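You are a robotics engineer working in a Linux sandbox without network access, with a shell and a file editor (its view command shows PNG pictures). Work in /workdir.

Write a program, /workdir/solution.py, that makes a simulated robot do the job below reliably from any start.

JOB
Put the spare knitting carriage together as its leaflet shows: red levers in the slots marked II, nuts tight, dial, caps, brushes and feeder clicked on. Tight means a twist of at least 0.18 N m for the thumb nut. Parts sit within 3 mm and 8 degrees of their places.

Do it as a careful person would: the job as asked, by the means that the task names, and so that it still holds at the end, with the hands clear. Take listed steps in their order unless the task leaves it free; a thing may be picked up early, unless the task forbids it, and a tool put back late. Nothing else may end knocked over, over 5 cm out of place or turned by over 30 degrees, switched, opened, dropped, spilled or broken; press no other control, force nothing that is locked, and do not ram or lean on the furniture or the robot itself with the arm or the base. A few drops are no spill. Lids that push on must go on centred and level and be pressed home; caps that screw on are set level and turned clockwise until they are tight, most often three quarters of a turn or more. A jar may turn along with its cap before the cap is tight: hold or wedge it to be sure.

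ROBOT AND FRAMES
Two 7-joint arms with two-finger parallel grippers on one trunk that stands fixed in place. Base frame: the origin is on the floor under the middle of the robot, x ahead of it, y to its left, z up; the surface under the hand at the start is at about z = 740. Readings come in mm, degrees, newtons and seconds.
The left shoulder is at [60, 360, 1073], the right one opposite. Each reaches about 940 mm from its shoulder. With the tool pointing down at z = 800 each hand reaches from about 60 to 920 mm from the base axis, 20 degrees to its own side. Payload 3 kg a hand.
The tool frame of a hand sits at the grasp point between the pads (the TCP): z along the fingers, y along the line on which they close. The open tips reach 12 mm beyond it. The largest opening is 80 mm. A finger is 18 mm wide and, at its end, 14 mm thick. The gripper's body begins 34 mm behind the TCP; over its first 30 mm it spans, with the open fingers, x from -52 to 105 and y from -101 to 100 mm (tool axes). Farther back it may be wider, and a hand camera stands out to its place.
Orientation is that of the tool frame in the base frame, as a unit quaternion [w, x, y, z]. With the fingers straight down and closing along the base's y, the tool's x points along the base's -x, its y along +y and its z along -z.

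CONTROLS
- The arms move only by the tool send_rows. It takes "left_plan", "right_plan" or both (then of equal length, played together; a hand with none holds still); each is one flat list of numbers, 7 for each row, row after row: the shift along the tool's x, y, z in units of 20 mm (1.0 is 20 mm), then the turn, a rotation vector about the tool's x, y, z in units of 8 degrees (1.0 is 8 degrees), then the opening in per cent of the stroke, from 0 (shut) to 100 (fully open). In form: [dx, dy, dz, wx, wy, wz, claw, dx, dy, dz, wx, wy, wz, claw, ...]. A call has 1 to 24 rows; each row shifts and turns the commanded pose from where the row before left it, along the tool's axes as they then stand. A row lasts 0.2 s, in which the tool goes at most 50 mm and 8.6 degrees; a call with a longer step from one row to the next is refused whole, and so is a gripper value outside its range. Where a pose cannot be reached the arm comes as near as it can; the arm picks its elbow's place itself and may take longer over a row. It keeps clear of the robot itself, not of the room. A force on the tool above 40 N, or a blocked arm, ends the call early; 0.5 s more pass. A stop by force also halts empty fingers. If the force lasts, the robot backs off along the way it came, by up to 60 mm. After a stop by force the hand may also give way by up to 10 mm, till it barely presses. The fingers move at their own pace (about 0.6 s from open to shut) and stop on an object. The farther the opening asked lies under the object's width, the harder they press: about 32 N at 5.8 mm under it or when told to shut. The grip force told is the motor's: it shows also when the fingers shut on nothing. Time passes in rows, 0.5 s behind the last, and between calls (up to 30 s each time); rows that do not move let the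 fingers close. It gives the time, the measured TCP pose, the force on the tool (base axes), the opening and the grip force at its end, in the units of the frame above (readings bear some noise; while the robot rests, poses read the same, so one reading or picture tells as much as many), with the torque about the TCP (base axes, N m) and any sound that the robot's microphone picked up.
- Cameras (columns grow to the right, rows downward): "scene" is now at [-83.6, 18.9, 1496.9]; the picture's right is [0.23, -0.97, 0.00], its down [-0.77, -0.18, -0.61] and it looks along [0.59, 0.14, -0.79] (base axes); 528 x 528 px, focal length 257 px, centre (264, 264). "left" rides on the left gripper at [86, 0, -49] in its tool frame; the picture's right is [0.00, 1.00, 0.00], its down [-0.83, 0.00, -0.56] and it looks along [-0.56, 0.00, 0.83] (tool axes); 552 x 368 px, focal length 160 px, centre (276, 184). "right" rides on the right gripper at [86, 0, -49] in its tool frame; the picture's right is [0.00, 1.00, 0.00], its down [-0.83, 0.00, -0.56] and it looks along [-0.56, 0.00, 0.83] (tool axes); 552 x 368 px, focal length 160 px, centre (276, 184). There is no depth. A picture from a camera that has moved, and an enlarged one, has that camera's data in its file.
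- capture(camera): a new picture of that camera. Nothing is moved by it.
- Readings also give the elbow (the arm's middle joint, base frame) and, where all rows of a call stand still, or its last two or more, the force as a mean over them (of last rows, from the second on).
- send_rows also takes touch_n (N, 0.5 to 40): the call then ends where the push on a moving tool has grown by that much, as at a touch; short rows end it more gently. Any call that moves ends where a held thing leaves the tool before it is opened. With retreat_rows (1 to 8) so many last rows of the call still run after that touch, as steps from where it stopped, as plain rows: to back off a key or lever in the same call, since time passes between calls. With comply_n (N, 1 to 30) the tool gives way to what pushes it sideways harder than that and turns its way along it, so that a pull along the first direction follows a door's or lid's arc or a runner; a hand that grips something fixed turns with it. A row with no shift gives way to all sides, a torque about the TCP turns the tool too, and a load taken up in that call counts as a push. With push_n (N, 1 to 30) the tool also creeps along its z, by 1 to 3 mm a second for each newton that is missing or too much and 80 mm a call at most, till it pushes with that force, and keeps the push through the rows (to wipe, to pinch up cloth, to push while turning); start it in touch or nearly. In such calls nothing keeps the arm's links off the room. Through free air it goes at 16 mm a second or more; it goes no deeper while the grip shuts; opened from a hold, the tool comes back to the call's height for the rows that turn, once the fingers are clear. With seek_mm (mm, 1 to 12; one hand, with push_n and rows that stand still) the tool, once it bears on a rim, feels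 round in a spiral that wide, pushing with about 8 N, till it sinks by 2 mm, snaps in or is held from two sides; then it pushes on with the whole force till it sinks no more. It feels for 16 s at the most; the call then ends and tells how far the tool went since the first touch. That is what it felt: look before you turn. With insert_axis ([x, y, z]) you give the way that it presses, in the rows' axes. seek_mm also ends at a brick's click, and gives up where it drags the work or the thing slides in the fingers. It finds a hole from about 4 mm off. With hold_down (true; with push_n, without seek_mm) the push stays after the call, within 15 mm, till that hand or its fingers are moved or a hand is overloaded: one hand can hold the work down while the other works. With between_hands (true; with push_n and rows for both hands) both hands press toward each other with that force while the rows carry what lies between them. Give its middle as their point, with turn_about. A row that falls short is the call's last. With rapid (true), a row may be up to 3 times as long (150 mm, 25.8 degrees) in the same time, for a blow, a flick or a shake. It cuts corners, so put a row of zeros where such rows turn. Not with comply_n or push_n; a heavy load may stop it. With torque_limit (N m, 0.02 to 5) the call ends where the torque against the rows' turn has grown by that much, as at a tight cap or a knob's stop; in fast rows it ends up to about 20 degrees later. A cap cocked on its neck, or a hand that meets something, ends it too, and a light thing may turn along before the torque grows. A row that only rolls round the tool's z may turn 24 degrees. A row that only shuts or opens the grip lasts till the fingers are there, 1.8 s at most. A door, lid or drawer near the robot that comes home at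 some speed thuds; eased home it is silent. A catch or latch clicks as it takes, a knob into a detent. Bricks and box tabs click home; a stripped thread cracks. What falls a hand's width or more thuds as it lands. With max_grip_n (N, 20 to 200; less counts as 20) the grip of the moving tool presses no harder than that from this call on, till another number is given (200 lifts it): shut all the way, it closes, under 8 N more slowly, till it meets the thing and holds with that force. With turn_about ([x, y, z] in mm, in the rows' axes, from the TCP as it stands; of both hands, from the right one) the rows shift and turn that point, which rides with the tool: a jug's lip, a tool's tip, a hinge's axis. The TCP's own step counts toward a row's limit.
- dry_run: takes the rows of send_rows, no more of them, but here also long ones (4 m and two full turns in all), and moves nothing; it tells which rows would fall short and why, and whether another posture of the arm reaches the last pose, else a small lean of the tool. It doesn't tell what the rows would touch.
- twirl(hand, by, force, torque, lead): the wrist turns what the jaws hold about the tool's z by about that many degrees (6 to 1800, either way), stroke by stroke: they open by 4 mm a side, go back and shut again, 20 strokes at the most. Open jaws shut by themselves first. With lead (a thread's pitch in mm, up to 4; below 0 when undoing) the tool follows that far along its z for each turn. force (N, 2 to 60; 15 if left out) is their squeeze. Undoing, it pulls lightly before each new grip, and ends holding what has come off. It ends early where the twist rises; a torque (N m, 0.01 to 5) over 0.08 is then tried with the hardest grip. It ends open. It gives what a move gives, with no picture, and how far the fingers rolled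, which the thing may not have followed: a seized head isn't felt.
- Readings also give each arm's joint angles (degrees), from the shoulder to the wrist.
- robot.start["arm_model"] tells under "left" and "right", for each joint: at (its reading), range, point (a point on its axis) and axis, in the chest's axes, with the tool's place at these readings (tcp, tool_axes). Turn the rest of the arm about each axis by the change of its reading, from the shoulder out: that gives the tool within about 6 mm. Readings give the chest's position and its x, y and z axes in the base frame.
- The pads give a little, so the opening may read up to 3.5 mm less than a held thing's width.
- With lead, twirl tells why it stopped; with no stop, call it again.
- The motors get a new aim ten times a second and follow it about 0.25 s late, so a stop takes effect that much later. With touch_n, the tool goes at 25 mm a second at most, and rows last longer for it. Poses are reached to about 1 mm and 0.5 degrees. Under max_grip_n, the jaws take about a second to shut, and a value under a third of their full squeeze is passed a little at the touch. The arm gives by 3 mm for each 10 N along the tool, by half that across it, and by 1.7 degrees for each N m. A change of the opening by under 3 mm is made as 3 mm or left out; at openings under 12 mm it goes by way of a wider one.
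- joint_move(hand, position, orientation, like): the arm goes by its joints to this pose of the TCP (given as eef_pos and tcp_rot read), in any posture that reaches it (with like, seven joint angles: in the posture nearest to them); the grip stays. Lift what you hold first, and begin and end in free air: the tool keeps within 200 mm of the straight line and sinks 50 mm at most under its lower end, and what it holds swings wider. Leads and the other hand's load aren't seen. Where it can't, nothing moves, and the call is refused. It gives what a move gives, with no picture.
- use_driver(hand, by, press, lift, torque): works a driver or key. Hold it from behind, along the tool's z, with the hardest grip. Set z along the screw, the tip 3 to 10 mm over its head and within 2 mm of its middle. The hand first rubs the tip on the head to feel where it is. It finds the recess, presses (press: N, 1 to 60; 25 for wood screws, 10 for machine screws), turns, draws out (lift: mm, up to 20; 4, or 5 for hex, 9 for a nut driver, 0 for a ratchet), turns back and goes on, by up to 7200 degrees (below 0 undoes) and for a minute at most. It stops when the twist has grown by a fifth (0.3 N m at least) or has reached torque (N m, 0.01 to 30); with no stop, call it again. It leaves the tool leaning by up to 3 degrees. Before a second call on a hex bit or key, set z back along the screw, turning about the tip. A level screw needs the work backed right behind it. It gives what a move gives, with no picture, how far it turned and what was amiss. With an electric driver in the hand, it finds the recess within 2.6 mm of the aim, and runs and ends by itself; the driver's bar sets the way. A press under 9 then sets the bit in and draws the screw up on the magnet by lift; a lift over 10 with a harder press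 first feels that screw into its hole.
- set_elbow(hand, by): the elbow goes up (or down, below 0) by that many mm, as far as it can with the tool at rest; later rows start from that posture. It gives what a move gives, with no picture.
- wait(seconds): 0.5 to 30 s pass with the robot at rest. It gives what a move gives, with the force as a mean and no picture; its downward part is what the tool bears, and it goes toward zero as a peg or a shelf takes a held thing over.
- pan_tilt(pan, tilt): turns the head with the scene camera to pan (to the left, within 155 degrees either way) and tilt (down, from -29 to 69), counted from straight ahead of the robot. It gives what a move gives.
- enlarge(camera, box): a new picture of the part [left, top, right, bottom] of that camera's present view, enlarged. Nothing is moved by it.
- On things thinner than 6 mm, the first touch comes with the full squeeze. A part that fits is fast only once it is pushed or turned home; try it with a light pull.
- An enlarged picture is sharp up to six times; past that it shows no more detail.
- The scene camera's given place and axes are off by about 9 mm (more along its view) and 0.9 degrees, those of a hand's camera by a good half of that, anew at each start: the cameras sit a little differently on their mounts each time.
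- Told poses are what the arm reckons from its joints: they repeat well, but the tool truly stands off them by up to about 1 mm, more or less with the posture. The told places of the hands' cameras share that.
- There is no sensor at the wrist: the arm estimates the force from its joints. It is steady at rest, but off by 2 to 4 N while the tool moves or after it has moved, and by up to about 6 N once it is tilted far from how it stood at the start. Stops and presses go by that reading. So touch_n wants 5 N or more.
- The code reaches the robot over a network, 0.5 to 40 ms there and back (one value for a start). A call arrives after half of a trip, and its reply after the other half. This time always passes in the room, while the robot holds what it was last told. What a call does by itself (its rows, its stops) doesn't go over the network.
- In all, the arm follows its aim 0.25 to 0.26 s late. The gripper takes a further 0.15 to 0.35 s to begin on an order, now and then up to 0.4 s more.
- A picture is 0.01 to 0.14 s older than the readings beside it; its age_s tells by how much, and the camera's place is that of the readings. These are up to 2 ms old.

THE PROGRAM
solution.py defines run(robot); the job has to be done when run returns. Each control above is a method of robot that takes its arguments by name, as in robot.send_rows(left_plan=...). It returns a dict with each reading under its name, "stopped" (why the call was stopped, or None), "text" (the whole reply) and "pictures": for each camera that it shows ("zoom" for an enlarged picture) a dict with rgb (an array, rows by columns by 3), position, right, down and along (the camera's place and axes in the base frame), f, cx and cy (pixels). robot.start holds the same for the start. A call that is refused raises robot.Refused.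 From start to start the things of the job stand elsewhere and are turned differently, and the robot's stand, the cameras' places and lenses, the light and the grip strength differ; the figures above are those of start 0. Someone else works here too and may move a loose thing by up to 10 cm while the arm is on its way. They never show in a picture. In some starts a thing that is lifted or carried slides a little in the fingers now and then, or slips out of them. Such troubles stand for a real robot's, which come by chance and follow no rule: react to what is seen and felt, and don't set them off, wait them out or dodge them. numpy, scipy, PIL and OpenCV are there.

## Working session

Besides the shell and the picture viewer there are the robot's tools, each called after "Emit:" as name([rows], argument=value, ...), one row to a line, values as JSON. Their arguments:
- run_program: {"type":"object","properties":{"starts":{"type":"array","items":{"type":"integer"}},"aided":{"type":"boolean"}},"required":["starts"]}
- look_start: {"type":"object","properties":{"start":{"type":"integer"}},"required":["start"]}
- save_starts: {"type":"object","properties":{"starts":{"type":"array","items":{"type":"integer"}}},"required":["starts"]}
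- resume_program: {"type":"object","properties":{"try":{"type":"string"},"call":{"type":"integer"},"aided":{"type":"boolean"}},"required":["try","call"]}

Start 0 reads:
t: 0.0
left_eef_pos: [651.6, 247.7, 1021.3]
left_tcp_rot: [0.001, -0.001, 1.0, -0.001]
left_contact_force: [0.0, 0.0, 0.0]
left_wrist_torque: [0.0, 0.0, 0.0]
left_gripper_width: 80.0
left_grip_force: 0.0
left_joint angles: [6.6, 11.9, 4.3, 110.7, -1.0, 57.4, 11.5]
left_elbow: [204.0, 337.1, 1364.9]
right_eef_pos: [622.1, -239.8, 1017.5]
right_tcp_rot: [0.0, 0.0, 1.0, 0.0]
right_contact_force: [0.0, 0.0, 0.0]
right_wrist_torque: [0.0, 0.0, 0.0]
right_gripper_width: 80.0
right_grip_force: 0.1
right_joint angles: [7.6, 7.7, 4.6, 117.0, -0.8, 55.3, 12.7]
right_elbow: [181.9, -336.9, 1375.0]
chest position: [-0.0, 0.0, 1073.0]
chest axes: [[1.0, -0.0002, 0.0], [0.0002, 1.0, 0.0], [0.0, 0.0, 1.0]]
head pan, tilt: [13.3, 52.4]
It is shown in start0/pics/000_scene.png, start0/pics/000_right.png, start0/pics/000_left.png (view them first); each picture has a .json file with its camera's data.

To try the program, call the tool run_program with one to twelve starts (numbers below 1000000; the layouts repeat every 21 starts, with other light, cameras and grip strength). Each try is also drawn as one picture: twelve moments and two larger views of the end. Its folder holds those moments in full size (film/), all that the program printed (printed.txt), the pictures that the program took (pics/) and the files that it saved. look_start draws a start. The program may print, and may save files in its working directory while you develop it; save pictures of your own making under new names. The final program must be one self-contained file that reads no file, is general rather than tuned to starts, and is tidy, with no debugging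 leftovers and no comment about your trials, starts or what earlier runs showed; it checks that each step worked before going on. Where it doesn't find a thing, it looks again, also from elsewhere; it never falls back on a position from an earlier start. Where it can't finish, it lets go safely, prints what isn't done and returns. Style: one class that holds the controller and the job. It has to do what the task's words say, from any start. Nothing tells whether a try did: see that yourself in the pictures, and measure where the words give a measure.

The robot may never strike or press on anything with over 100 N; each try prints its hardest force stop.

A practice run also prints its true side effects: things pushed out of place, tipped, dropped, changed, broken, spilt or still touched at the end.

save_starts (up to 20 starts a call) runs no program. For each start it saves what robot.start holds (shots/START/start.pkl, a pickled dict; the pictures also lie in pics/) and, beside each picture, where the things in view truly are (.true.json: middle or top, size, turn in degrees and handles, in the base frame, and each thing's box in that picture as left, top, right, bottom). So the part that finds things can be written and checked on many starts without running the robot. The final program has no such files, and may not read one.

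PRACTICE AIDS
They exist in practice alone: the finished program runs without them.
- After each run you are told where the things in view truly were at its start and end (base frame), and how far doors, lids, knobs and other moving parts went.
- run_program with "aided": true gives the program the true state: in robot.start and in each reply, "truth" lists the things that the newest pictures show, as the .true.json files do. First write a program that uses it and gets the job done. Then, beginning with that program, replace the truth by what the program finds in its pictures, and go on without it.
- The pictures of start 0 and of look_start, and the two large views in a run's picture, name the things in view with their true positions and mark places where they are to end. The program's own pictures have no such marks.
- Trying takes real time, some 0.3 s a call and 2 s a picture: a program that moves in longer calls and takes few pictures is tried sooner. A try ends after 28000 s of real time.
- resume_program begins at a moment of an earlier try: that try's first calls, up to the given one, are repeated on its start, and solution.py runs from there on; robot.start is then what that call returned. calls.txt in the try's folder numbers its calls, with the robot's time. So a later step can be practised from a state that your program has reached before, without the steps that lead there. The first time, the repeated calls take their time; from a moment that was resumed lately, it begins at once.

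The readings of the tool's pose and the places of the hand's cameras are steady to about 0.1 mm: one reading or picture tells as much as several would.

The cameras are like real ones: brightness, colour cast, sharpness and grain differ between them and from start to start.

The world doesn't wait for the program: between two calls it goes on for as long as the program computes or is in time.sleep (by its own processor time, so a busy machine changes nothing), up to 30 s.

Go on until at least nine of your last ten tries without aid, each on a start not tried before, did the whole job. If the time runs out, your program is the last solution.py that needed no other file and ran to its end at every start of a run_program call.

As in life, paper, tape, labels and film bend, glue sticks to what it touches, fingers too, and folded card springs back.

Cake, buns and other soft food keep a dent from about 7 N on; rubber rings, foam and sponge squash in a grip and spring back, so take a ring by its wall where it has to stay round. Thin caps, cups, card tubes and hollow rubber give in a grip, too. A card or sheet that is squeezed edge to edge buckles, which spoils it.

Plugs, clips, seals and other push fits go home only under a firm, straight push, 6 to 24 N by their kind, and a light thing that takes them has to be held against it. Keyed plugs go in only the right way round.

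```bash
cd /workdir; ls -laR . | head -50; for f in start0/pics/*.json; do echo $f; cat $f; echo; done; nproc; free -g; python3 -V
```

```text
.:
total 16
drwxr-xr-x  4 agent agent 4096 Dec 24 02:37 .
drwxr-xr-x 22 root  root  4096 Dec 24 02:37 ..
drwxr-xr-x  2 agent agent 4096 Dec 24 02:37 pics
drwxr-xr-x  3 agent agent 4096 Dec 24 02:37 start0

./pics:
total 8
drwxr-xr-x 2 agent agent 4096 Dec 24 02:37 .
drwxr-xr-x 4 agent agent 4096 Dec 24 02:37 ..

./start0:
total 12
drwxr-xr-x 3 agent agent 4096 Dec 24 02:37 .
drwxr-xr-x 4 agent agent 4096 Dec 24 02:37 ..
drwxr-xr-x 2 agent agent 4096 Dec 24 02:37 pics

./start0/pics:
total 1040
drwxr-xr-x 2 agent agent   4096 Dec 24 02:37 .
drwxr-xr-x 3 agent agent   4096 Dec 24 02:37 ..
-rw-r--r-- 1 agent agent    193 Jan  1  1970 000_left.json
-rw-r--r-- 1 agent agent 326121 Jan  1  1970 000_left.png
-rw-r--r-- 1 agent agent    193 Jan  1  1970 000_right.json
-rw-r--r-- 1 agent agent 305557 Jan  1  1970 000_right.png
-rw-r--r-- 1 agent agent    195 Jan  1  1970 000_scene.json
-rw-r--r-- 1 agent agent 407073 Jan  1  1970 000_scene.png
start0/pics/000_left.json
{"position": [565.6, 247.4, 1070.1], "right": [-0.0005, 1.0, -0.0004], "down": [0.8245, 0.0007, 0.566], "along": [0.566, -0.0001, -0.8244], "f": 159.6, "cx": 276.0, "cy": 184.0, "age_s": 0.076}
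start0/pics/000_right.json
{"position": [536.3, -239.5, 1066.2], "right": [0.0018, 1.0, 0.0006], "down": [0.825, -0.0019, 0.5651], "along": [0.5651, -0.0004, -0.825], "f": 159.6, "cx": 276.0, "cy": 184.0, "age_s": 0.074}
start0/pics/000_scene.json
{"position": [-83.6, 18.9, 1496.9], "right": [0.2292, -0.9734, 0.0], "down": [-0.7708, -0.1815, -0.6106], "along": [0.5944, 0.1399, -0.7919], "f": 257.1, "cx": 264.0, "cy": 264.0, "age_s": 0.086}
2
               total        used        free      shared  buff/cache   available
Mem:               3           0           3           0           0           3
Swap:              0           0           0
Python 3.13.15
```

View /workdir/start0/pics/000_scene.png

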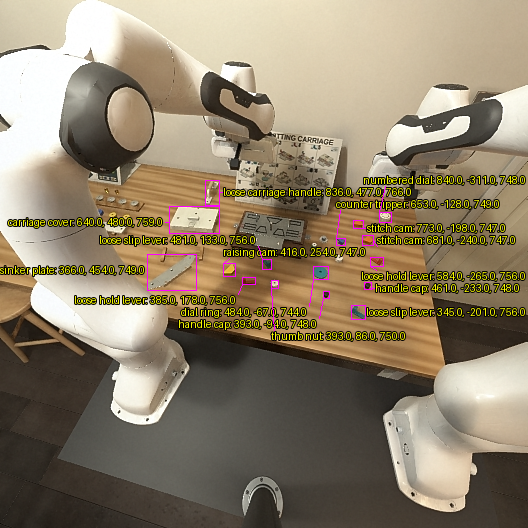

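View /workdir/start0/pics/000_right.png

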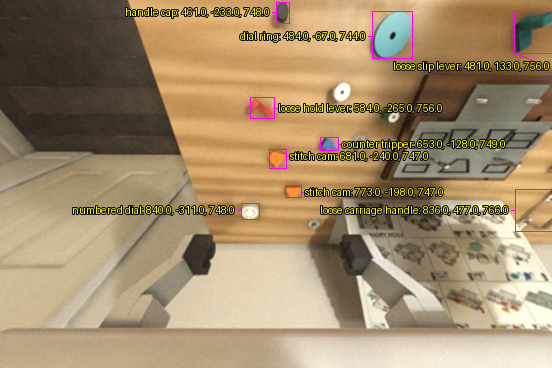

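View /workdir/start0/pics/000_left.png

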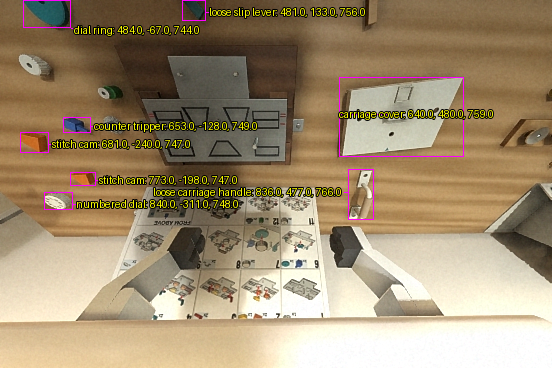

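Emit:
save_starts(starts=[0,1,2,3,4,5,6,7,8,9,10,11,12,13,14,15,16,17,18,19])

```text
shots/0: start.pkl, pics/000_scene.true.json, pics/000_right.true.json, pics/000_left.true.json
shots/1: start.pkl, pics/000_scene.true.json, pics/000_right.true.json, pics/000_left.true.json
shots/2: start.pkl, pics/000_scene.true.json, pics/000_right.true.json, pics/000_left.true.json
shots/3: start.pkl, pics/000_scene.true.json, pics/000_right.true.json, pics/000_left.true.json
shots/4: start.pkl, pics/000_scene.true.json, pics/000_right.true.json, pics/000_left.true.json
shots/5: start.pkl, pics/000_scene.true.json, pics/000_right.true.json, pics/000_left.true.json
shots/6: start.pkl, pics/000_scene.true.json, pics/000_right.true.json, pics/000_left.true.json
shots/7: start.pkl, pics/000_scene.true.json, pics/000_right.true.json, pics/000_left.true.json
shots/8: start.pkl, pics/000_scene.true.json, pics/000_right.true.json, pics/000_left.true.json
shots/9: start.pkl, pics/000_scene.true.json, pics/000_right.true.json, pics/000_left.true.json
shots/10: start.pkl, pics/000_scene.true.json, pics/000_right.true.json, pics/000_left.true.json
shots/11: start.pkl, pics/000_scene.true.json, pics/000_right.true.json, pics/000_left.true.json
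shots/12: start.pkl, pics/000_scene.true.json, pics/000_right.true.json, pics/000_left.true.json
shots/13: start.pkl, pics/000_scene.true.json, pics/000_right.true.json, pics/000_left.true.json
shots/14: start.pkl, pics/000_scene.true.json, pics/000_right.true.json, pics/000_left.true.json
shots/15: start.pkl, pics/000_scene.true.json, pics/000_right.true.json, pics/000_left.true.json
shots/16: start.pkl, pics/000_scene.true.json, pics/000_right.true.json, pics/000_left.true.json
shots/17: start.pkl, pics/000_scene.true.json, pics/000_right.true.json, pics/000_left.true.json
shots/18: start.pkl, pics/000_scene.true.json, pics/000_right.true.json, pics/000_left.true.json
shots/19: start.pkl, pics/000_scene.true.json, pics/000_right.true.json, pics/000_left.true.json
```

Emit:
look_start(start=1)

```text
t: 0.0
left_eef_pos: [628.8, 295.4, 1070.5]
left_tcp_rot: [0.0, 0.0, 1.0, 0.0]
left_contact_force: [0.0, 0.0, 0.0]
left_wrist_torque: [0.0, 0.0, 0.0]
left_gripper_width: 80.1
left_grip_force: 0.1
left_joint angles: [3.6, 4.3, 2.9, 113.3, -0.2, 62.4, 6.6]
left_elbow: [165.1, 349.1, 1382.1]
right_eef_pos: [553.5, -216.1, 1080.4]
right_tcp_rot: [-0.001, 0.001, 1.0, 0.0]
right_contact_force: [0.0, 0.0, 0.0]
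right_wrist_torque: [0.0, 0.0, 0.0]
right_gripper_width: 80.1
right_grip_force: 0.2
right_joint angles: [10.6, -6.1, 5.6, 124.2, 0.7, 61.9, 15.8]
right_elbow: [106.1, -343.1, 1396.1]
chest position: [0.0, -0.1, 1072.9]
chest axes: [[1.0, -0.0002, 0.0], [0.0002, 1.0, 0.0], [0.0, 0.0, 1.0]]
head pan, tilt: [2.7, 48.9]
pictures: runs/002_start1/pics/000_scene.png, runs/002_start1/pics/000_right.png, runs/002_start1/pics/000_left.png
```

```bash
cd /workdir; cat shots/0/pics/000_scene.true.json; echo; cat shots/0/pics/000_left.true.json; echo;  python3 -c "
import pickle
d=pickle.load(open('shots/0/start.pkl','rb'))
for k,v in d.items():
    if k!='pictures': print(k, v)
print({k:{kk:(vv.shape if hasattr(vv,'shape') else vv) for kk,vv in v.items()} for k,v in d['pictures'].items()})
"; pip list 2>/dev/null
```

```text
{"time_s": 0.0, "things": [{"name": "raising cam", "centre": [416.0, 254.0, 747.0], "size": [56.0, 26.0, 15.0], "yaw": -22.0, "tilt": 0, "foot_top_z": [740.0, 755.0], "box": [223, 263, 235, 276]}, {"name": "stitch cam", "centre": [773.0, -198.0, 747.0], "size": [38.0, 28.0, 15.0], "yaw": -87.0, "tilt": 0, "foot_top_z": [740.0, 755.0], "box": [353, 220, 363, 228]}, {"name": "stitch cam", "centre": [681.0, -240.0, 747.0], "size": [38.0, 28.0, 15.0], "yaw": 146.0, "tilt": 0, "foot_top_z": [740.0, 755.0], "box": [362, 235, 373, 245]}, {"name": "loose hold lever", "centre": [385.0, 178.0, 756.0], "size": [44.0, 11.0, 32.0], "yaw": 108.0, "tilt": 0, "foot_top_z": [740.0, 772.0], "box": [242, 277, 255, 284]}, {"name": "loose slip lever", "centre": [481.0, 133.0, 756.0], "size": [44.0, 14.0, 32.0], "yaw": -137.0, "tilt": 0, "foot_top_z": [740.0, 772.0], "box": [262, 259, 271, 269]}, {"name": "loose hold lever", "centre": [584.0, -265.0, 756.0], "size": [44.0, 11.0, 32.0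], "yaw": -127.0, "tilt": 0, "foot_top_z": [740.0, 772.0], "box": [370, 257, 383, 266]}, {"name": "loose slip lever", "centre": [345.0, -201.0, 756.0], "size": [44.0, 14.0, 32.0], "yaw": 67.0, "tilt": 0, "foot_top_z": [740.0, 772.0], "box": [351, 305, 365, 319]}, {"name": "carriage cover", "centre": [640.0, 480.0, 759.0], "size": [180.0, 120.0, 38.0], "yaw": 96.0, "tilt": 0, "foot_top_z": [740.0, 778.0], "box": [169, 206, 219, 233]}, {"name": "dial ring", "centre": [484.0, -67.0, 744.0], "size": [52.0, 49.0, 8.0], "yaw": -177.0, "tilt": 0, "foot_top_z": [740.0, 748.0], "box": [313, 266, 328, 279]}, {"name": "loose carriage handle", "centre": [836.0, 477.0, 766.0], "size": [160.0, 24.0, 52.0], "yaw": 4.0, "tilt": 0, "foot_top_z": [740.0, 792.0], "box": [205, 180, 219, 205]}, {"name": "counter tripper", "centre": [653.0, -128.0, 749.0], "size": [18.0, 34.0, 18.0], "yaw": -28.0, "tilt": 0, "foot_top_z": [740.0, 758.0], "box": [336, 238, 345, 245]}, {"name": "sinker plate", "centre": [366.0, 454.0, 749.0], "size": [202.0, 56.0, 14.0], "yaw": 149.0, "tilt": 2, "foot_top_z": [739.0, 758.0], "box": [147, 254, 196, 290]}, {"name": "numbered dial", "centre": [840.0, -311.0, 748.0], "size": [44.0, 44.0, 17.0], "yaw": 138.0, "tilt": 0, "foot_top_z": [740.0, 757.0], "box": [379, 212, 391, 222]}, {"name": "handle cap", "centre": [393.0, -94.0, 748.0], "size": [18.0, 18.0, 16.0], "yaw": 140.0, "tilt": 0, "foot_top_z": [740.0, 756.0], "box": [323, 291, 329, 298]}, {"name": "handle cap", "centre": [461.0, -233.0, 748.0], "size": [18.0, 18.0, 16.0], "yaw": -3.0, "tilt": 0, "foot_top_z": [740.0, 756.0], "box": [364, 282, 371, 289]}, {"name": "thumb nut", "centre": [393.0, 86.0, 750.0], "size": [26.0, 25.0, 20.0], "yaw": 41.0, "tilt": 0, "foot_top_z": [740.0, 760.0], "box": [271, 280, 278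, 288]}]}
{"time_s": 0.0, "things": [{"name": "raising cam", "centre": [416.0, 254.0, 747.0], "size": [56.0, 26.0, 15.0], "yaw": -22.0, "tilt": 0, "foot_top_z": [740.0, 755.0]}, {"name": "stitch cam", "centre": [773.0, -198.0, 747.0], "size": [38.0, 28.0, 15.0], "yaw": -87.0, "tilt": 0, "foot_top_z": [740.0, 755.0], "box": [70, 172, 95, 185]}, {"name": "stitch cam", "centre": [681.0, -240.0, 747.0], "size": [38.0, 28.0, 15.0], "yaw": 146.0, "tilt": 0, "foot_top_z": [740.0, 755.0], "box": [20, 132, 48, 152]}, {"name": "loose hold lever", "centre": [385.0, 178.0, 756.0], "size": [44.0, 11.0, 32.0], "yaw": 108.0, "tilt": 0, "foot_top_z": [740.0, 772.0]}, {"name": "loose slip lever", "centre": [481.0, 133.0, 756.0], "size": [44.0, 14.0, 32.0], "yaw": -137.0, "tilt": 0, "foot_top_z": [740.0, 772.0], "box": [182, 0, 205, 20]}, {"name": "loose hold lever", "centre": [584.0, -265.0, 756.0], "size": [44.0, 11.0, 32.0], "yaw": -127.0, "tilt": 0, "foot_top_z": [740.0, 772.0]}, {"name": "loose slip lever", "centre": [345.0, -201.0, 756.0], "size": [44.0, 14.0, 32.0], "yaw": 67.0, "tilt": 0, "foot_top_z": [740.0, 772.0]}, {"name": "carriage cover", "centre": [640.0, 480.0, 759.0], "size": [180.0, 120.0, 38.0], "yaw": 96.0, "tilt": 0, "foot_top_z": [740.0, 778.0], "box": [339, 77, 463, 156]}, {"name": "dial ring", "centre": [484.0, -67.0, 744.0], "size": [52.0, 49.0, 8.0], "yaw": -177.0, "tilt": 0, "foot_top_z": [740.0, 748.0], "box": [23, 0, 70, 27]}, {"name": "loose carriage handle", "centre": [836.0, 477.0, 766.0], "size": [160.0, 24.0, 52.0], "yaw": 4.0, "tilt": 0, "foot_top_z": [740.0, 792.0], "box": [348, 169, 373, 219]}, {"name": "counter tripper", "centre": [653.0, -128.0, 749.0], "size": [18.0, 34.0, 18.0], "yaw": -28.0, "tilt": 0, "foot_top_z": [740.0, 758.0], "box": [63, 117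, 90, 132]}, {"name": "sinker plate", "centre": [366.0, 454.0, 749.0], "size": [202.0, 56.0, 14.0], "yaw": 149.0, "tilt": 2, "foot_top_z": [739.0, 758.0]}, {"name": "numbered dial", "centre": [840.0, -311.0, 748.0], "size": [44.0, 44.0, 17.0], "yaw": 138.0, "tilt": 0, "foot_top_z": [740.0, 757.0], "box": [44, 192, 72, 209]}, {"name": "handle cap", "centre": [393.0, -94.0, 748.0], "size": [18.0, 18.0, 16.0], "yaw": 140.0, "tilt": 0, "foot_top_z": [740.0, 756.0]}, {"name": "handle cap", "centre": [461.0, -233.0, 748.0], "size": [18.0, 18.0, 16.0], "yaw": -3.0, "tilt": 0, "foot_top_z": [740.0, 756.0]}, {"name": "thumb nut", "centre": [393.0, 86.0, 750.0], "size": [26.0, 25.0, 20.0], "yaw": 41.0, "tilt": 0, "foot_top_z": [740.0, 760.0]}]}
stopped None
text t: 0.0
left_eef_pos: [651.6, 247.7, 1021.3]
left_tcp_rot: [0.001, -0.001, 1.0, -0.001]
left_contact_force: [0.0, 0.0, 0.0]
left_wrist_torque: [0.0, 0.0, 0.0]
left_gripper_width: 80.0
left_grip_force: 0.0
left_joint angles: [6.6, 11.9, 4.3, 110.7, -1.0, 57.4, 11.5]
left_elbow: [204.0, 337.1, 1364.9]
right_eef_pos: [622.1, -239.8, 1017.5]
right_tcp_rot: [0.0, 0.0, 1.0, 0.0]
right_contact_force: [0.0, 0.0, 0.0]
right_wrist_torque: [0.0, 0.0, 0.0]
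right_gripper_width: 80.0
right_grip_force: 0.1
right_joint angles: [7.6, 7.7, 4.6, 117.0, -0.8, 55.3, 12.7]
right_elbow: [181.9, -336.9, 1375.0]
chest position: [-0.0, 0.0, 1073.0]
chest axes: [[1.0, -0.0002, 0.0], [0.0002, 1.0, 0.0], [0.0, 0.0, 1.0]]
head pan, tilt: [13.3, 52.4]
t 0.0
left_eef_pos [651.6, 247.7, 1021.3]
left_tcp_rot [0.001, -0.001, 1.0, -0.001]
left_contact_force [0.0, 0.0, 0.0]
left_wrist_torque [0.0, 0.0, 0.0]
left_gripper_width 80.0
left_grip_force 0.0
left_joint angles [6.6, 11.9, 4.3, 110.7, -1.0, 57.4, 11.5]
left_elbow [204.0, 337.1, 1364.9]
right_eef_pos [622.1, -239.8, 1017.5]
right_tcp_rot [0.0, 0.0, 1.0, 0.0]
right_contact_force [0.0, 0.0, 0.0]
right_wrist_torque [0.0, 0.0, 0.0]
right_gripper_width 80.0
right_grip_force 0.1
right_joint angles [7.6, 7.7, 4.6, 117.0, -0.8, 55.3, 12.7]
right_elbow [181.9, -336.9, 1375.0]
chest position [-0.0, 0.0, 1073.0]
chest axes [[1.0, -0.0002, 0.0], [0.0002, 1.0, 0.0], [0.0, 0.0, 1.0]]
head pan, tilt [13.3, 52.4]
arm_model {'left': {'at': [6.63, 11.89, 4.34, 110.68, -0.99, 57.37, 11.5], 'range': [[-164.0, 164.0], [-99.0, 99.0], [-164.0, 164.0], [6.0, 174.0], [-164.0, 164.0], [-33.0, 179.0], [-209.0, 119.0]], 'point': [[60.0, 360.0, 0.0], [60.0, 360.0, 0.0], [124.7, 352.5, 309.2], [203.9, 337.0, 292.3], [565.0, 265.5, 155.3], [565.0, 265.5, 155.3], [651.4, 247.9, 48.4]], 'axis': [[0.0, 0.0, -1.0], [0.1154, 0.9933, 0.0], [-0.2047, 0.0238, -0.9785], [0.1886, 0.9819, -0.0156], [-0.8263, 0.1672, 0.5379], [0.1978, 0.9803, -0.001], [-0.0013, 0.0013, 1.0]], 'slides': [False, False, False, False, False, False, False], 'tcp': [651.5, 247.8, -51.6], 'tool_axes': [[-1.0, -0.0016, -0.0013], [-0.0016, 1.0, -0.0013], [0.0013, -0.0013, -1.0]]}, 'right': {'at': [7.63, 7.71, 4.6, 117.02, -0.78, 55.27, 12.66], 'range': [[-164.0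, 164.0], [-99.0, 99.0], [-164.0, 164.0], [6.0, 174.0], [-164.0, 164.0], [-33.0, 179.0], [-209.0, 119.0]], 'point': [[60.0, -360.0, 0.0], [60.0, -360.0, 0.0], [102.0, -354.4, 313.1], [181.9, -337.0, 302.1], [536.0, -258.9, 151.4], [536.0, -258.9, 151.4], [622.0, -239.7, 44.4]], 'axis': [[0.0, 0.0, 1.0], [-0.1327, 0.9912, 0.0], [0.1329, 0.0178, 0.991], [-0.211, 0.9774, 0.0107], [0.8024, 0.1795, -0.5692], [-0.2186, 0.9758, -0.0004], [0.0006, -0.0003, -1.0]], 'slides': [False, False, False, False, False, False, False], 'tcp': [622.0, -239.7, -55.6], 'tool_axes': [[-1.0, 0.0007, -0.0006], [0.0007, 1.0, -0.0003], [0.0006, -0.0003, -1.0]]}}
{'scene': {'position': (3,), 'right': (3,), 'down': (3,), 'along': (3,), 'f': 257.1, 'cx': 264.0, 'cy': 264.0, 'age_s': 0.086, 'rgb': (528, 528, 3)}, 'right': {'position': (3,), 'right': (3,), 'down': (3,), 'along': (3,), 'f': 159.6, 'cx': 276.0, 'cy': 184.0, 'age_s': 0.074, 'rgb': (368, 552, 3)}, 'left': {'position': (3,), 'right': (3,), 'down': (3,), 'along': (3,), 'f': 159.6, 'cx': 276.0, 'cy': 184.0, 'age_s': 0.076, 'rgb': (368, 552, 3)}}
```

View /workdir/runs/002_start1/pics/000_scene.png

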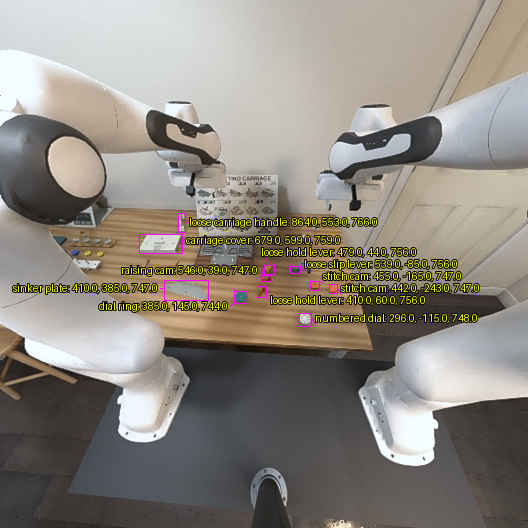

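```bash
cd /workdir; mkdir -p dev; cat > dev/base.py <<'EOF'
import numpy as np, json, pickle
from scipy.spatial.transform import Rotation as Rot
from PIL import Image

def q2R(q):
    return Rot.from_quat([q[1], q[2], q[3], q[0]]).as_matrix()
def R2q(R):
    q = Rot.from_matrix(R).as_quat()
    return [float(q[3]), float(q[0]), float(q[1]), float(q[2])]
def Rz(a): return Rot.from_euler('z', a, degrees=True).as_matrix()
def Ry(a): return Rot.from_euler('y', a, degrees=True).as_matrix()
def Rx(a): return Rot.from_euler('x', a, degrees=True).as_matrix()
DOWN = np.diag([-1., 1., -1.])

class B:
    def __init__(s, robot):
        s.r = robot; s.last = robot.start; s.n = 0
        s.cmd = {h: s.pose(h) for h in ('left', 'right')}
        s.grip = {h: min(100., s.last[h + '_gripper_width'] / .8) for h in ('left', 'right')}
    def pose(s, h):
        return np.array(s.last[h + '_eef_pos'], float), q2R(s.last[h + '_tcp_rot'])
    def rows(s, h, p, R, step=45., turn=8., grip=None):
        p0, R0 = s.pose(h)
        rv = Rot.from_matrix(R0.T @ R).as_rotvec()
        n = max(1, int(np.ceil(max(np.linalg.norm(p - p0) / step, np.degrees(np.linalg.norm(rv)) / turn))))
        if grip is not None: s.grip[h] = grip
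        out = []
        for i in range(n):
            Ri = R0 @ Rot.from_rotvec(rv * i / n).as_matrix()
            out.append(list(Ri.T @ (p - p0) / n / 20) + list(np.degrees(rv) / n / 8) + [s.grip[h]])
        return out
    def move(s, h, p, R, step=45., turn=8., grip=None, **kw):
        rows = s.rows(h, np.array(p, float), R, step, turn, grip)
        for i in range(0, len(rows), 24):
            s.last = s.r.send_rows(**{h + '_plan': [float(v) for r in rows[i:i + 24] for v in r]}, **kw)
            if s.last['stopped']:
                print('stopped', s.last['stopped']); break
        return s.last
    def save(s, name, pic):
        Image.fromarray(np.asarray(pic['rgb']).astype(np.uint8)).save(name + '.png')
        json.dump({k: (np.asarray(v).tolist()) for k, v in pic.items() if k != 'rgb'}, open(name + '.json', 'w'))
    def zoom(s, cam, box, name):
        r = s.r.enlarge(camera=cam, box=[int(v) for v in box]); s.save(name, r['pictures']['zoom']); return r['pictures']['zoom']
    def cap(s, cam, name):
        r = s.r.capture(camera=cam); s.save(name, r['pictures'][cam]); return r['pictures'][cam]
EOF
cat > dev/e1.py <<'EOF'
def run(robot):
    b = B(robot)
    print(b.move('left', [450, 560, 1100], DOWN)['text'])
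    print(b.last['pictures'].keys())
    b.move('right', [450, -520, 1100], DOWN)
    b.cap('scene', 'a_scene')
    z = b.zoom('scene', [250, 125, 355, 230], 'a_leaf')
    print(z['rgb'].shape, {k: v for k, v in z.items() if k != 'rgb'})
    b.zoom('scene', [225, 190, 315, 280], 'a_base')
    b.zoom('scene', [135, 170, 235, 300], 'a_l')
    b.zoom('scene', [300, 200, 400, 330], 'a_r')
    b.zoom('scene', [210, 230, 320, 310], 'a_m')
    b.zoom('scene', [70, 160, 170, 260], 'a_ll')
    b.move('left', [640, 130, 950], DOWN)
    b.cap('left', 'b_left')
    z = b.zoom('left', [176, 40, 376, 240], 'b_z')
    print(z['rgb'].shape, {k: v for k, v in z.items() if k != 'rgb'})
    b.move('left', [700, 80, 980], Ry(-35) @ DOWN)
    b.cap('left', 'c_left')
    print(b.last['text'])
EOF
cat dev/base.py dev/e1.py > solution.py
```

```text
(no output)
```

Emit:
run_program(starts=[0], aided=true)

```text
start 0: the program ran to its end; ended at 12 s after 14 calls; force stops 0; side effects: none; picture: runs/003_start0/film.png
truly, at the start (base frame, mm): raising cam middle [416.0, 254.0, 747.0], turned -22.0 degrees; stitch cam middle [773.0, -198.0, 747.0], turned -87.0 degrees; stitch cam middle [681.0, -240.0, 747.0], turned 146.0 degrees; loose hold lever middle [385.0, 178.0, 756.0], turned 108.0 degrees; loose slip lever middle [481.0, 133.0, 756.0], turned -137.0 degrees; loose hold lever middle [584.0, -265.0, 756.0], turned -127.0 degrees; loose slip lever middle [345.0, -201.0, 756.0], turned 67.0 degrees; carriage cover middle [640.0, 480.0, 759.0], turned 96.0 degrees; dial ring middle [484.0, -67.0, 744.0], turned -177.0 degrees; loose carriage handle middle [836.0, 477.0, 766.0], turned 4.0 degrees; counter tripper middle [653.0, -128.0, 749.0], turned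 -28.0 degrees; sinker plate middle [366.0, 454.0, 749.0], turned 149.0 degrees; numbered dial middle [840.0, -311.0, 748.0], turned 138.0 degrees; handle cap middle [393.0, -94.0, 748.0], turned 140.0 degrees; handle cap middle [461.0, -233.0, 748.0], turned -3.0 degrees; thumb nut middle [393.0, 86.0, 750.0], turned 41.0 degrees
truly, at the end (base frame, mm): raising cam middle [416.0, 254.0, 747.0], turned -22.0 degrees; stitch cam middle [773.0, -198.0, 747.0], turned -87.0 degrees; stitch cam middle [681.0, -240.0, 747.0], turned 146.0 degrees; loose hold lever middle [385.0, 178.0, 756.0], turned 108.0 degrees; loose slip lever middle [481.0, 133.0, 756.0], turned -137.0 degrees; loose hold lever middle [584.0, -265.0, 756.0], turned -127.0 degrees; loose slip lever middle [345.0, -201.0, 756.0], turned 67.0 degrees; carriage cover middle [640.0, 480.0, 759.0], turned 96.0 degrees; dial ring middle [484.0, -67.0, 744.0], turned -177.0 degrees; loose carriage handle middle [836.0, 477.0, 766.0], turned 4.0 degrees; counter tripper middle [653.0, -128.0, 749.0], turned -28.0 degrees; sinker plate middle [366.0, 454.0, 749.0], turned 149.0 degrees; numbered dial middle [840.0, -311.0, 748.0], turned 138.0 degrees; handle cap middle [393.0, -94.0, 748.0], turned 140.0 degrees; handle cap middle [461.0, -233.0, 748.0], turned -3.0 degrees; thumb nut middle [393.0, 86.0, 750.0], turned 41.0 degrees
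t: 2.4
left_eef_pos: [449.1, 560.4, 1100.3]
left_tcp_rot: [0.002, 0.0, 1.0, -0.002]
left_contact_force: [0.3, 0.4, -0.6]
left_wrist_torque: [0.3, 0.1, -0.21]
left_gripper_width: 80.0
left_grip_force: 0.1
left_joint angles: [-11.0, -21.2, -15.0, 135.8, -5.6, 64.7, -22.6]
left_elbow: [16.7, 372.8, 1395.9]
right_eef_pos: [622.1, -239.7, 1017.3]
right_tcp_rot: [0.0, 0.001, 1.0, 0.0]
right_contact_force: [0.7, -0.8, -1.3]
right_wrist_torque: [0.01, 0.08, 0.05]
right_gripper_width: 80.0
right_grip_force: 0.0
right_joint angles: [7.6, 7.7, 4.6, 117.0, -0.8, 55.3, 12.7]
right_elbow: [181.9, -336.9, 1375.0]
left joints allow a turn about the tool's z of: [230.0, -150.0]
chest position: [0.1, -0.1, 1073.0]
chest axes: [[1.0, 0.0001, -0.0001], [-0.0001, 1.0, 0.0001], [0.0001, -0.0001, 1.0]]
head pan, tilt: [13.3, 52.4]
dict_keys([])
(528, 528, 3) {'position': array([ -83.6,   19. , 1496.9]), 'right': array([ 0.2293, -0.9734,  0.    ]), 'down': array([-0.7709, -0.1816, -0.6106]), 'along': array([ 0.5943,  0.14  , -0.792 ]), 'f': 1292.8, 'cx': 70.4, 'cy': 699.0, 'age_s': 0.095}
(368, 552, 3) {'position': array([552.4, 131.1, 999.2]), 'right': array([0.004 , 1.    , 0.0025]), 'down': array([ 0.8274, -0.0047,  0.5616]), 'along': array([ 5.616e-01, -2.000e-04, -8.274e-01]), 'f': 293.7, 'cx': 276.0, 'cy': 265.0, 'age_s': 0.101}
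t: 11.7
left_eef_pos: [700.4, 79.4, 979.4]
left_tcp_rot: [0.301, 0.002, 0.954, -0.001]
left_contact_force: [-1.0, 0.3, 0.5]
left_wrist_torque: [0.1, 0.01, 0.16]
left_gripper_width: 80.0
left_grip_force: 0.0
left_joint angles: [29.5, 22.2, -7.4, 112.7, -39.8, 16.3, 58.9]
left_elbow: [234.8, 273.1, 1335.1]
right_eef_pos: [449.8, -520.8, 1099.8]
right_tcp_rot: [0.0, 0.001, 1.0, 0.0]
right_contact_force: [0.8, 0.4, -0.6]
right_wrist_torque: [0.2, 0.28, 0.14]
right_gripper_width: 80.0
right_grip_force: 0.0
right_joint angles: [-7.9, -23.9, -13.2, 138.4, -5.8, 65.0, -17.4]
right_elbow: [3.2, -371.0, 1394.0]
left joints allow a turn about the tool's z of: [280.0, -130.0]
chest position: [-0.0, -0.1, 1073.0]
chest axes: [[1.0, 0.0, 0.0], [0.0, 1.0, 0.0001], [0.0, -0.0001, 1.0]]
head pan, tilt: [13.3, 52.4]
```

```bash
cd /workdir; ls -R runs/003_start0; cat runs/003_start0/calls.txt
```

```text
runs/003_start0:
a_base.json
a_base.png
a_l.json
a_l.png
a_leaf.json
a_leaf.png
a_ll.json
a_ll.png
a_m.json
a_m.png
a_r.json
a_r.png
a_scene.json
a_scene.png
b_left.json
b_left.png
b_z.json
b_z.png
c_left.json
c_left.png
calls.txt
film
film.png
pics
printed.txt
solution.py

runs/003_start0/film:
00_0s.png
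01_0s.png
02_4s.png
03_4s.png
04_4s.png
05_4s.png
06_10s.png
07_10s.png
08_10s.png
09_10s.png
10_12s.png
11_12s.png

runs/003_start0/pics:
000_left.json
000_left.png
000_right.json
000_right.png
000_scene.json
000_scene.png
003_scene.json
003_scene.png
004_zoom.json
004_zoom.png
005_zoom.json
005_zoom.png
006_zoom.json
006_zoom.png
007_zoom.json
007_zoom.png
008_zoom.json
008_zoom.png
009_zoom.json
009_zoom.png
012_left.json
012_left.png
013_zoom.json
013_zoom.png
015_left.json
015_left.png
1 2.4 s send_rows
2 4.5 s send_rows
3 4.5 s capture
4 4.8 s enlarge
5 4.9 s enlarge
6 5.1 s enlarge
7 5.5 s enlarge
8 5.7 s enlarge
9 5.9 s enlarge
10 9.7 s send_rows
11 9.7 s capture
12 9.9 s enlarge
13 11.7 s send_rows
14 11.7 s capture
```

View /workdir/runs/003_start0/film.png

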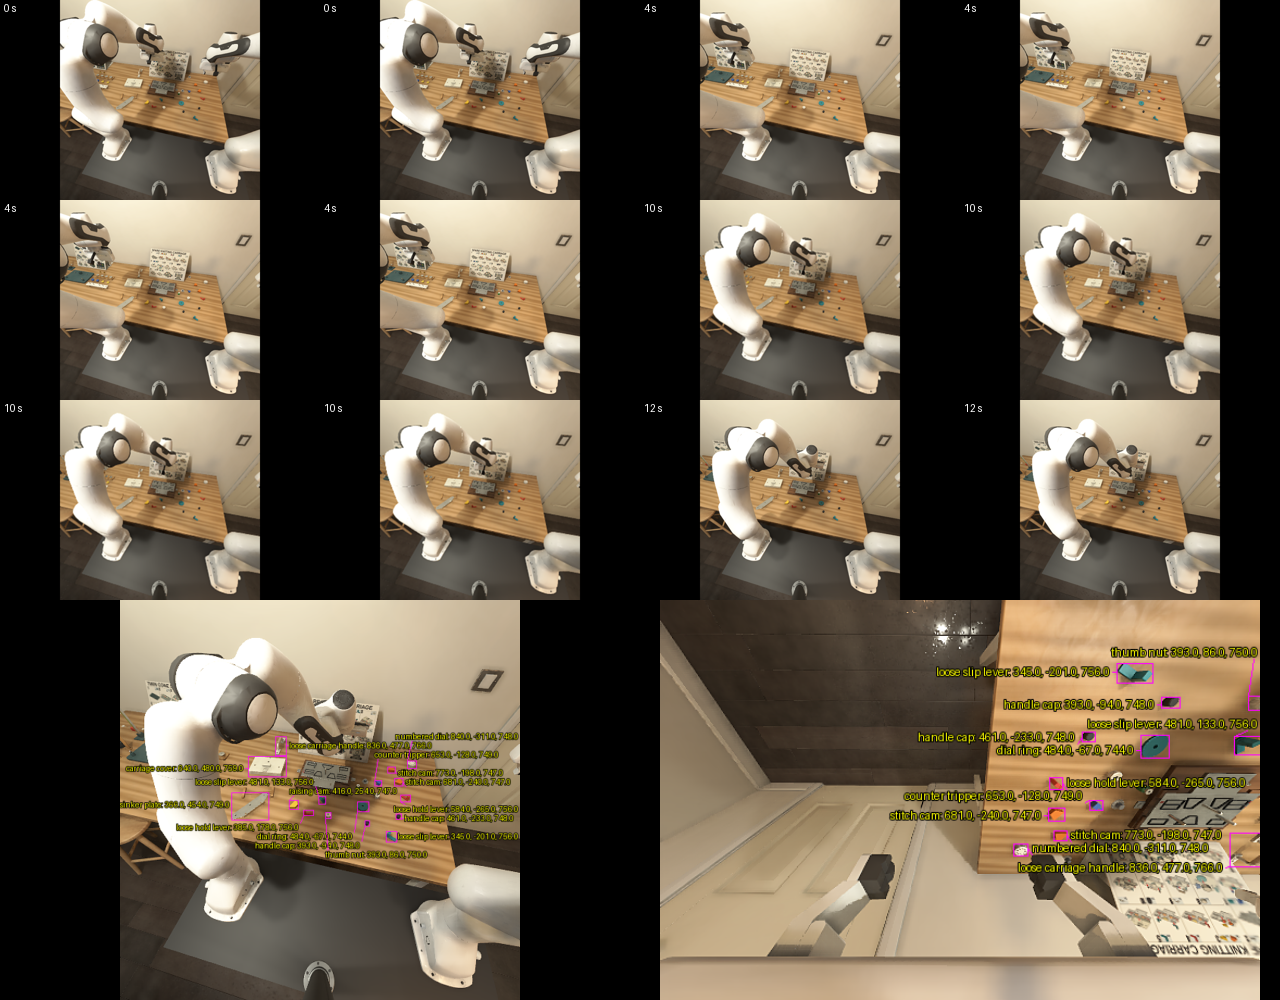

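View /workdir/runs/003_start0/a_leaf.png

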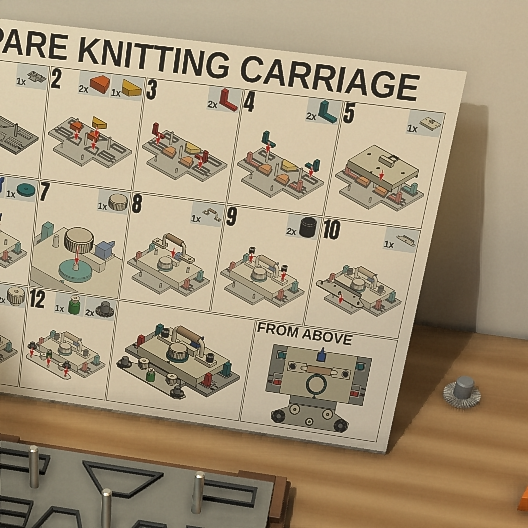

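```bash
cd /workdir; cat > dev/mont.py <<'EOF'
import sys
from PIL import Image, ImageDraw
def mont(files, out, cols=2, scale=1.0, label=True):
    ims=[Image.open(f).convert('RGB') if isinstance(f,str) else f for f in files]
    ims=[i.resize((int(i.width*scale),int(i.height*scale)),Image.LANCZOS) for i in ims]
    w=max(i.width for i in ims); h=max(i.height for i in ims)
    rows=(len(ims)+cols-1)//cols
    M=Image.new('RGB',(w*cols,h*rows))
    for k,i in enumerate(ims):
        M.paste(i,((k%cols)*w,(k//cols)*h))
        if label and isinstance(files[k],str):
            ImageDraw.Draw(M).text(((k%cols)*w+2,(k//cols)*h+2),'/'.join(files[k].split('/')[-2:])[:-4],fill=(255,0,255))
    M.save(out)
if __name__=='__main__':
    mont(sys.argv[4:],sys.argv[1],int(sys.argv[2]),float(sys.argv[3]))
EOF
R=runs/003_start0; python3 dev/mont.py /tmp/m.png 3 1 $R/a_base.png $R/a_l.png $R/a_r.png $R/a_m.png $R/a_ll.png $R/c_left.png
```

```text
(no output)
```

View /tmp/m.png

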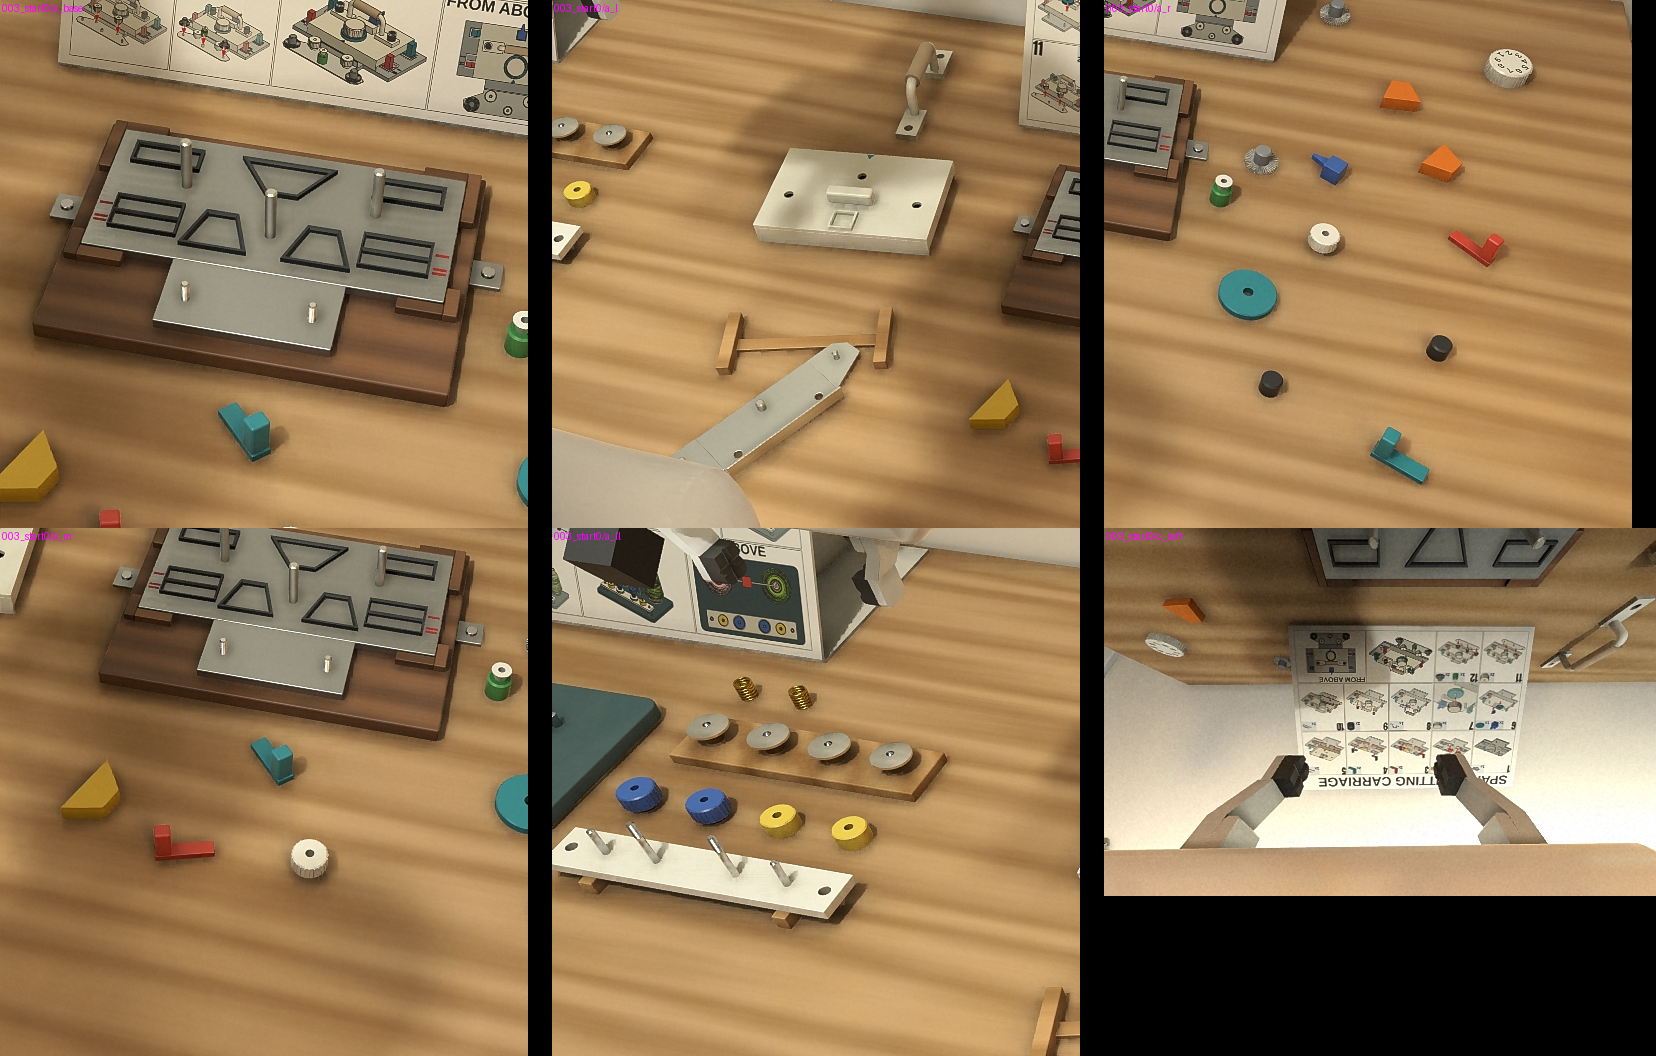

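```bash
cd /workdir; cat > dev/e2.py <<'EOF'
def run(robot):
    b = B(robot)
    b.move('right', [450, -520, 1100], DOWN)
    b.move('left', [700, 80, 980], Ry(-35) @ DOWN)
    k = 0
    for y in (95, 135, 175, 215):
        for x in (180, 260, 340):
            b.zoom('left', [x, y, x + 96, y + 64], 'leaf%02d' % k); k += 1
    b.move('left', [700, 80, 1000], DOWN)
    b.move('left', [660, 100, 950], Ry(34) @ DOWN)
    print(b.last['text'])
    b.cap('left', 'top')
    b.zoom('left', [126, 84, 426, 284], 'top_z')
EOF
cat dev/base.py dev/e2.py > solution.py
```

```text
(no output)
```

Emit:
run_program(starts=[0], aided=true)

```text
start 0: the program ran to its end; ended at 9 s after 18 calls; force stops 0; side effects: none; picture: runs/004_start0/film.png
truly, at the start (base frame, mm): raising cam middle [416.0, 254.0, 747.0], turned -22.0 degrees; stitch cam middle [773.0, -198.0, 747.0], turned -87.0 degrees; stitch cam middle [681.0, -240.0, 747.0], turned 146.0 degrees; loose hold lever middle [385.0, 178.0, 756.0], turned 108.0 degrees; loose slip lever middle [481.0, 133.0, 756.0], turned -137.0 degrees; loose hold lever middle [584.0, -265.0, 756.0], turned -127.0 degrees; loose slip lever middle [345.0, -201.0, 756.0], turned 67.0 degrees; carriage cover middle [640.0, 480.0, 759.0], turned 96.0 degrees; dial ring middle [484.0, -67.0, 744.0], turned -177.0 degrees; loose carriage handle middle [836.0, 477.0, 766.0], turned 4.0 degrees; counter tripper middle [653.0, -128.0, 749.0], turned -28.0 degrees; sinker plate middle [366.0, 454.0, 749.0], turned 149.0 degrees; numbered dial middle [840.0, -311.0, 748.0], turned 138.0 degrees; handle cap middle [393.0, -94.0, 748.0], turned 140.0 degrees; handle cap middle [461.0, -233.0, 748.0], turned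 -3.0 degrees; thumb nut middle [393.0, 86.0, 750.0], turned 41.0 degrees
truly, at the end (base frame, mm): raising cam middle [416.0, 254.0, 747.0], turned -22.0 degrees; stitch cam middle [773.0, -198.0, 747.0], turned -87.0 degrees; stitch cam middle [681.0, -240.0, 747.0], turned 146.0 degrees; loose hold lever middle [385.0, 178.0, 756.0], turned 108.0 degrees; loose slip lever middle [481.0, 133.0, 756.0], turned -137.0 degrees; loose hold lever middle [584.0, -265.0, 756.0], turned -127.0 degrees; loose slip lever middle [345.0, -201.0, 756.0], turned 67.0 degrees; carriage cover middle [640.0, 480.0, 759.0], turned 96.0 degrees; dial ring middle [484.0, -67.0, 744.0], turned -177.0 degrees; loose carriage handle middle [836.0, 477.0, 766.0], turned 4.0 degrees; counter tripper middle [653.0, -128.0, 749.0], turned -28.0 degrees; sinker plate middle [366.0, 454.0, 749.0], turned 149.0 degrees; numbered dial middle [840.0, -311.0, 748.0], turned 138.0 degrees; handle cap middle [393.0, -94.0, 748.0], turned 140.0 degrees; handle cap middle [461.0, -233.0, 748.0], turned -3.0 degrees; thumb nut middle [393.0, 86.0, 750.0], turned 41.0 degrees
t: 9.2
left_eef_pos: [660.4, 100.3, 950.7]
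left_tcp_rot: [-0.292, 0.003, 0.956, -0.001]
left_contact_force: [2.3, 0.7, -0.5]
left_wrist_torque: [-0.06, 0.19, -0.27]
left_gripper_width: 80.0
left_grip_force: 0.1
left_joint angles: [12.6, 51.0, 12.3, 57.9, 3.3, 103.3, 22.7]
left_elbow: [345.2, 277.9, 1208.9]
right_eef_pos: [449.8, -519.6, 1099.7]
right_tcp_rot: [0.0, 0.0, 1.0, 0.0]
right_contact_force: [1.0, -0.7, -0.9]
right_wrist_torque: [0.12, 0.18, 0.19]
right_gripper_width: 80.0
right_grip_force: 0.0
right_joint angles: [-7.8, -24.0, -13.1, 138.5, -5.8, 65.0, -17.3]
right_elbow: [3.0, -371.2, 1394.1]
left joints allow a turn about the tool's z of: [250.0, -100.0]
chest position: [0.1, 0.0, 1073.0]
chest axes: [[1.0, 0.0, -0.0001], [0.0, 1.0, 0.0], [0.0001, 0.0, 1.0]]
head pan, tilt: [13.3, 52.4]
```

```bash
cd /workdir; python3 - <<'EOF'
from PIL import Image
import json
M=Image.new('RGB',(1480,1060))
for k in range(12):
    im=Image.open(f'runs/004_start0/leaf{k:02d}.png'); j=json.load(open(f'runs/004_start0/leaf{k:02d}.json'))
    M.paste(im,(int(round(552-j['cx'])),int(round(512-j['cy']))))
M.rotate(180).save('/tmp/m.png')
EOF
```

```text
(no output)
```

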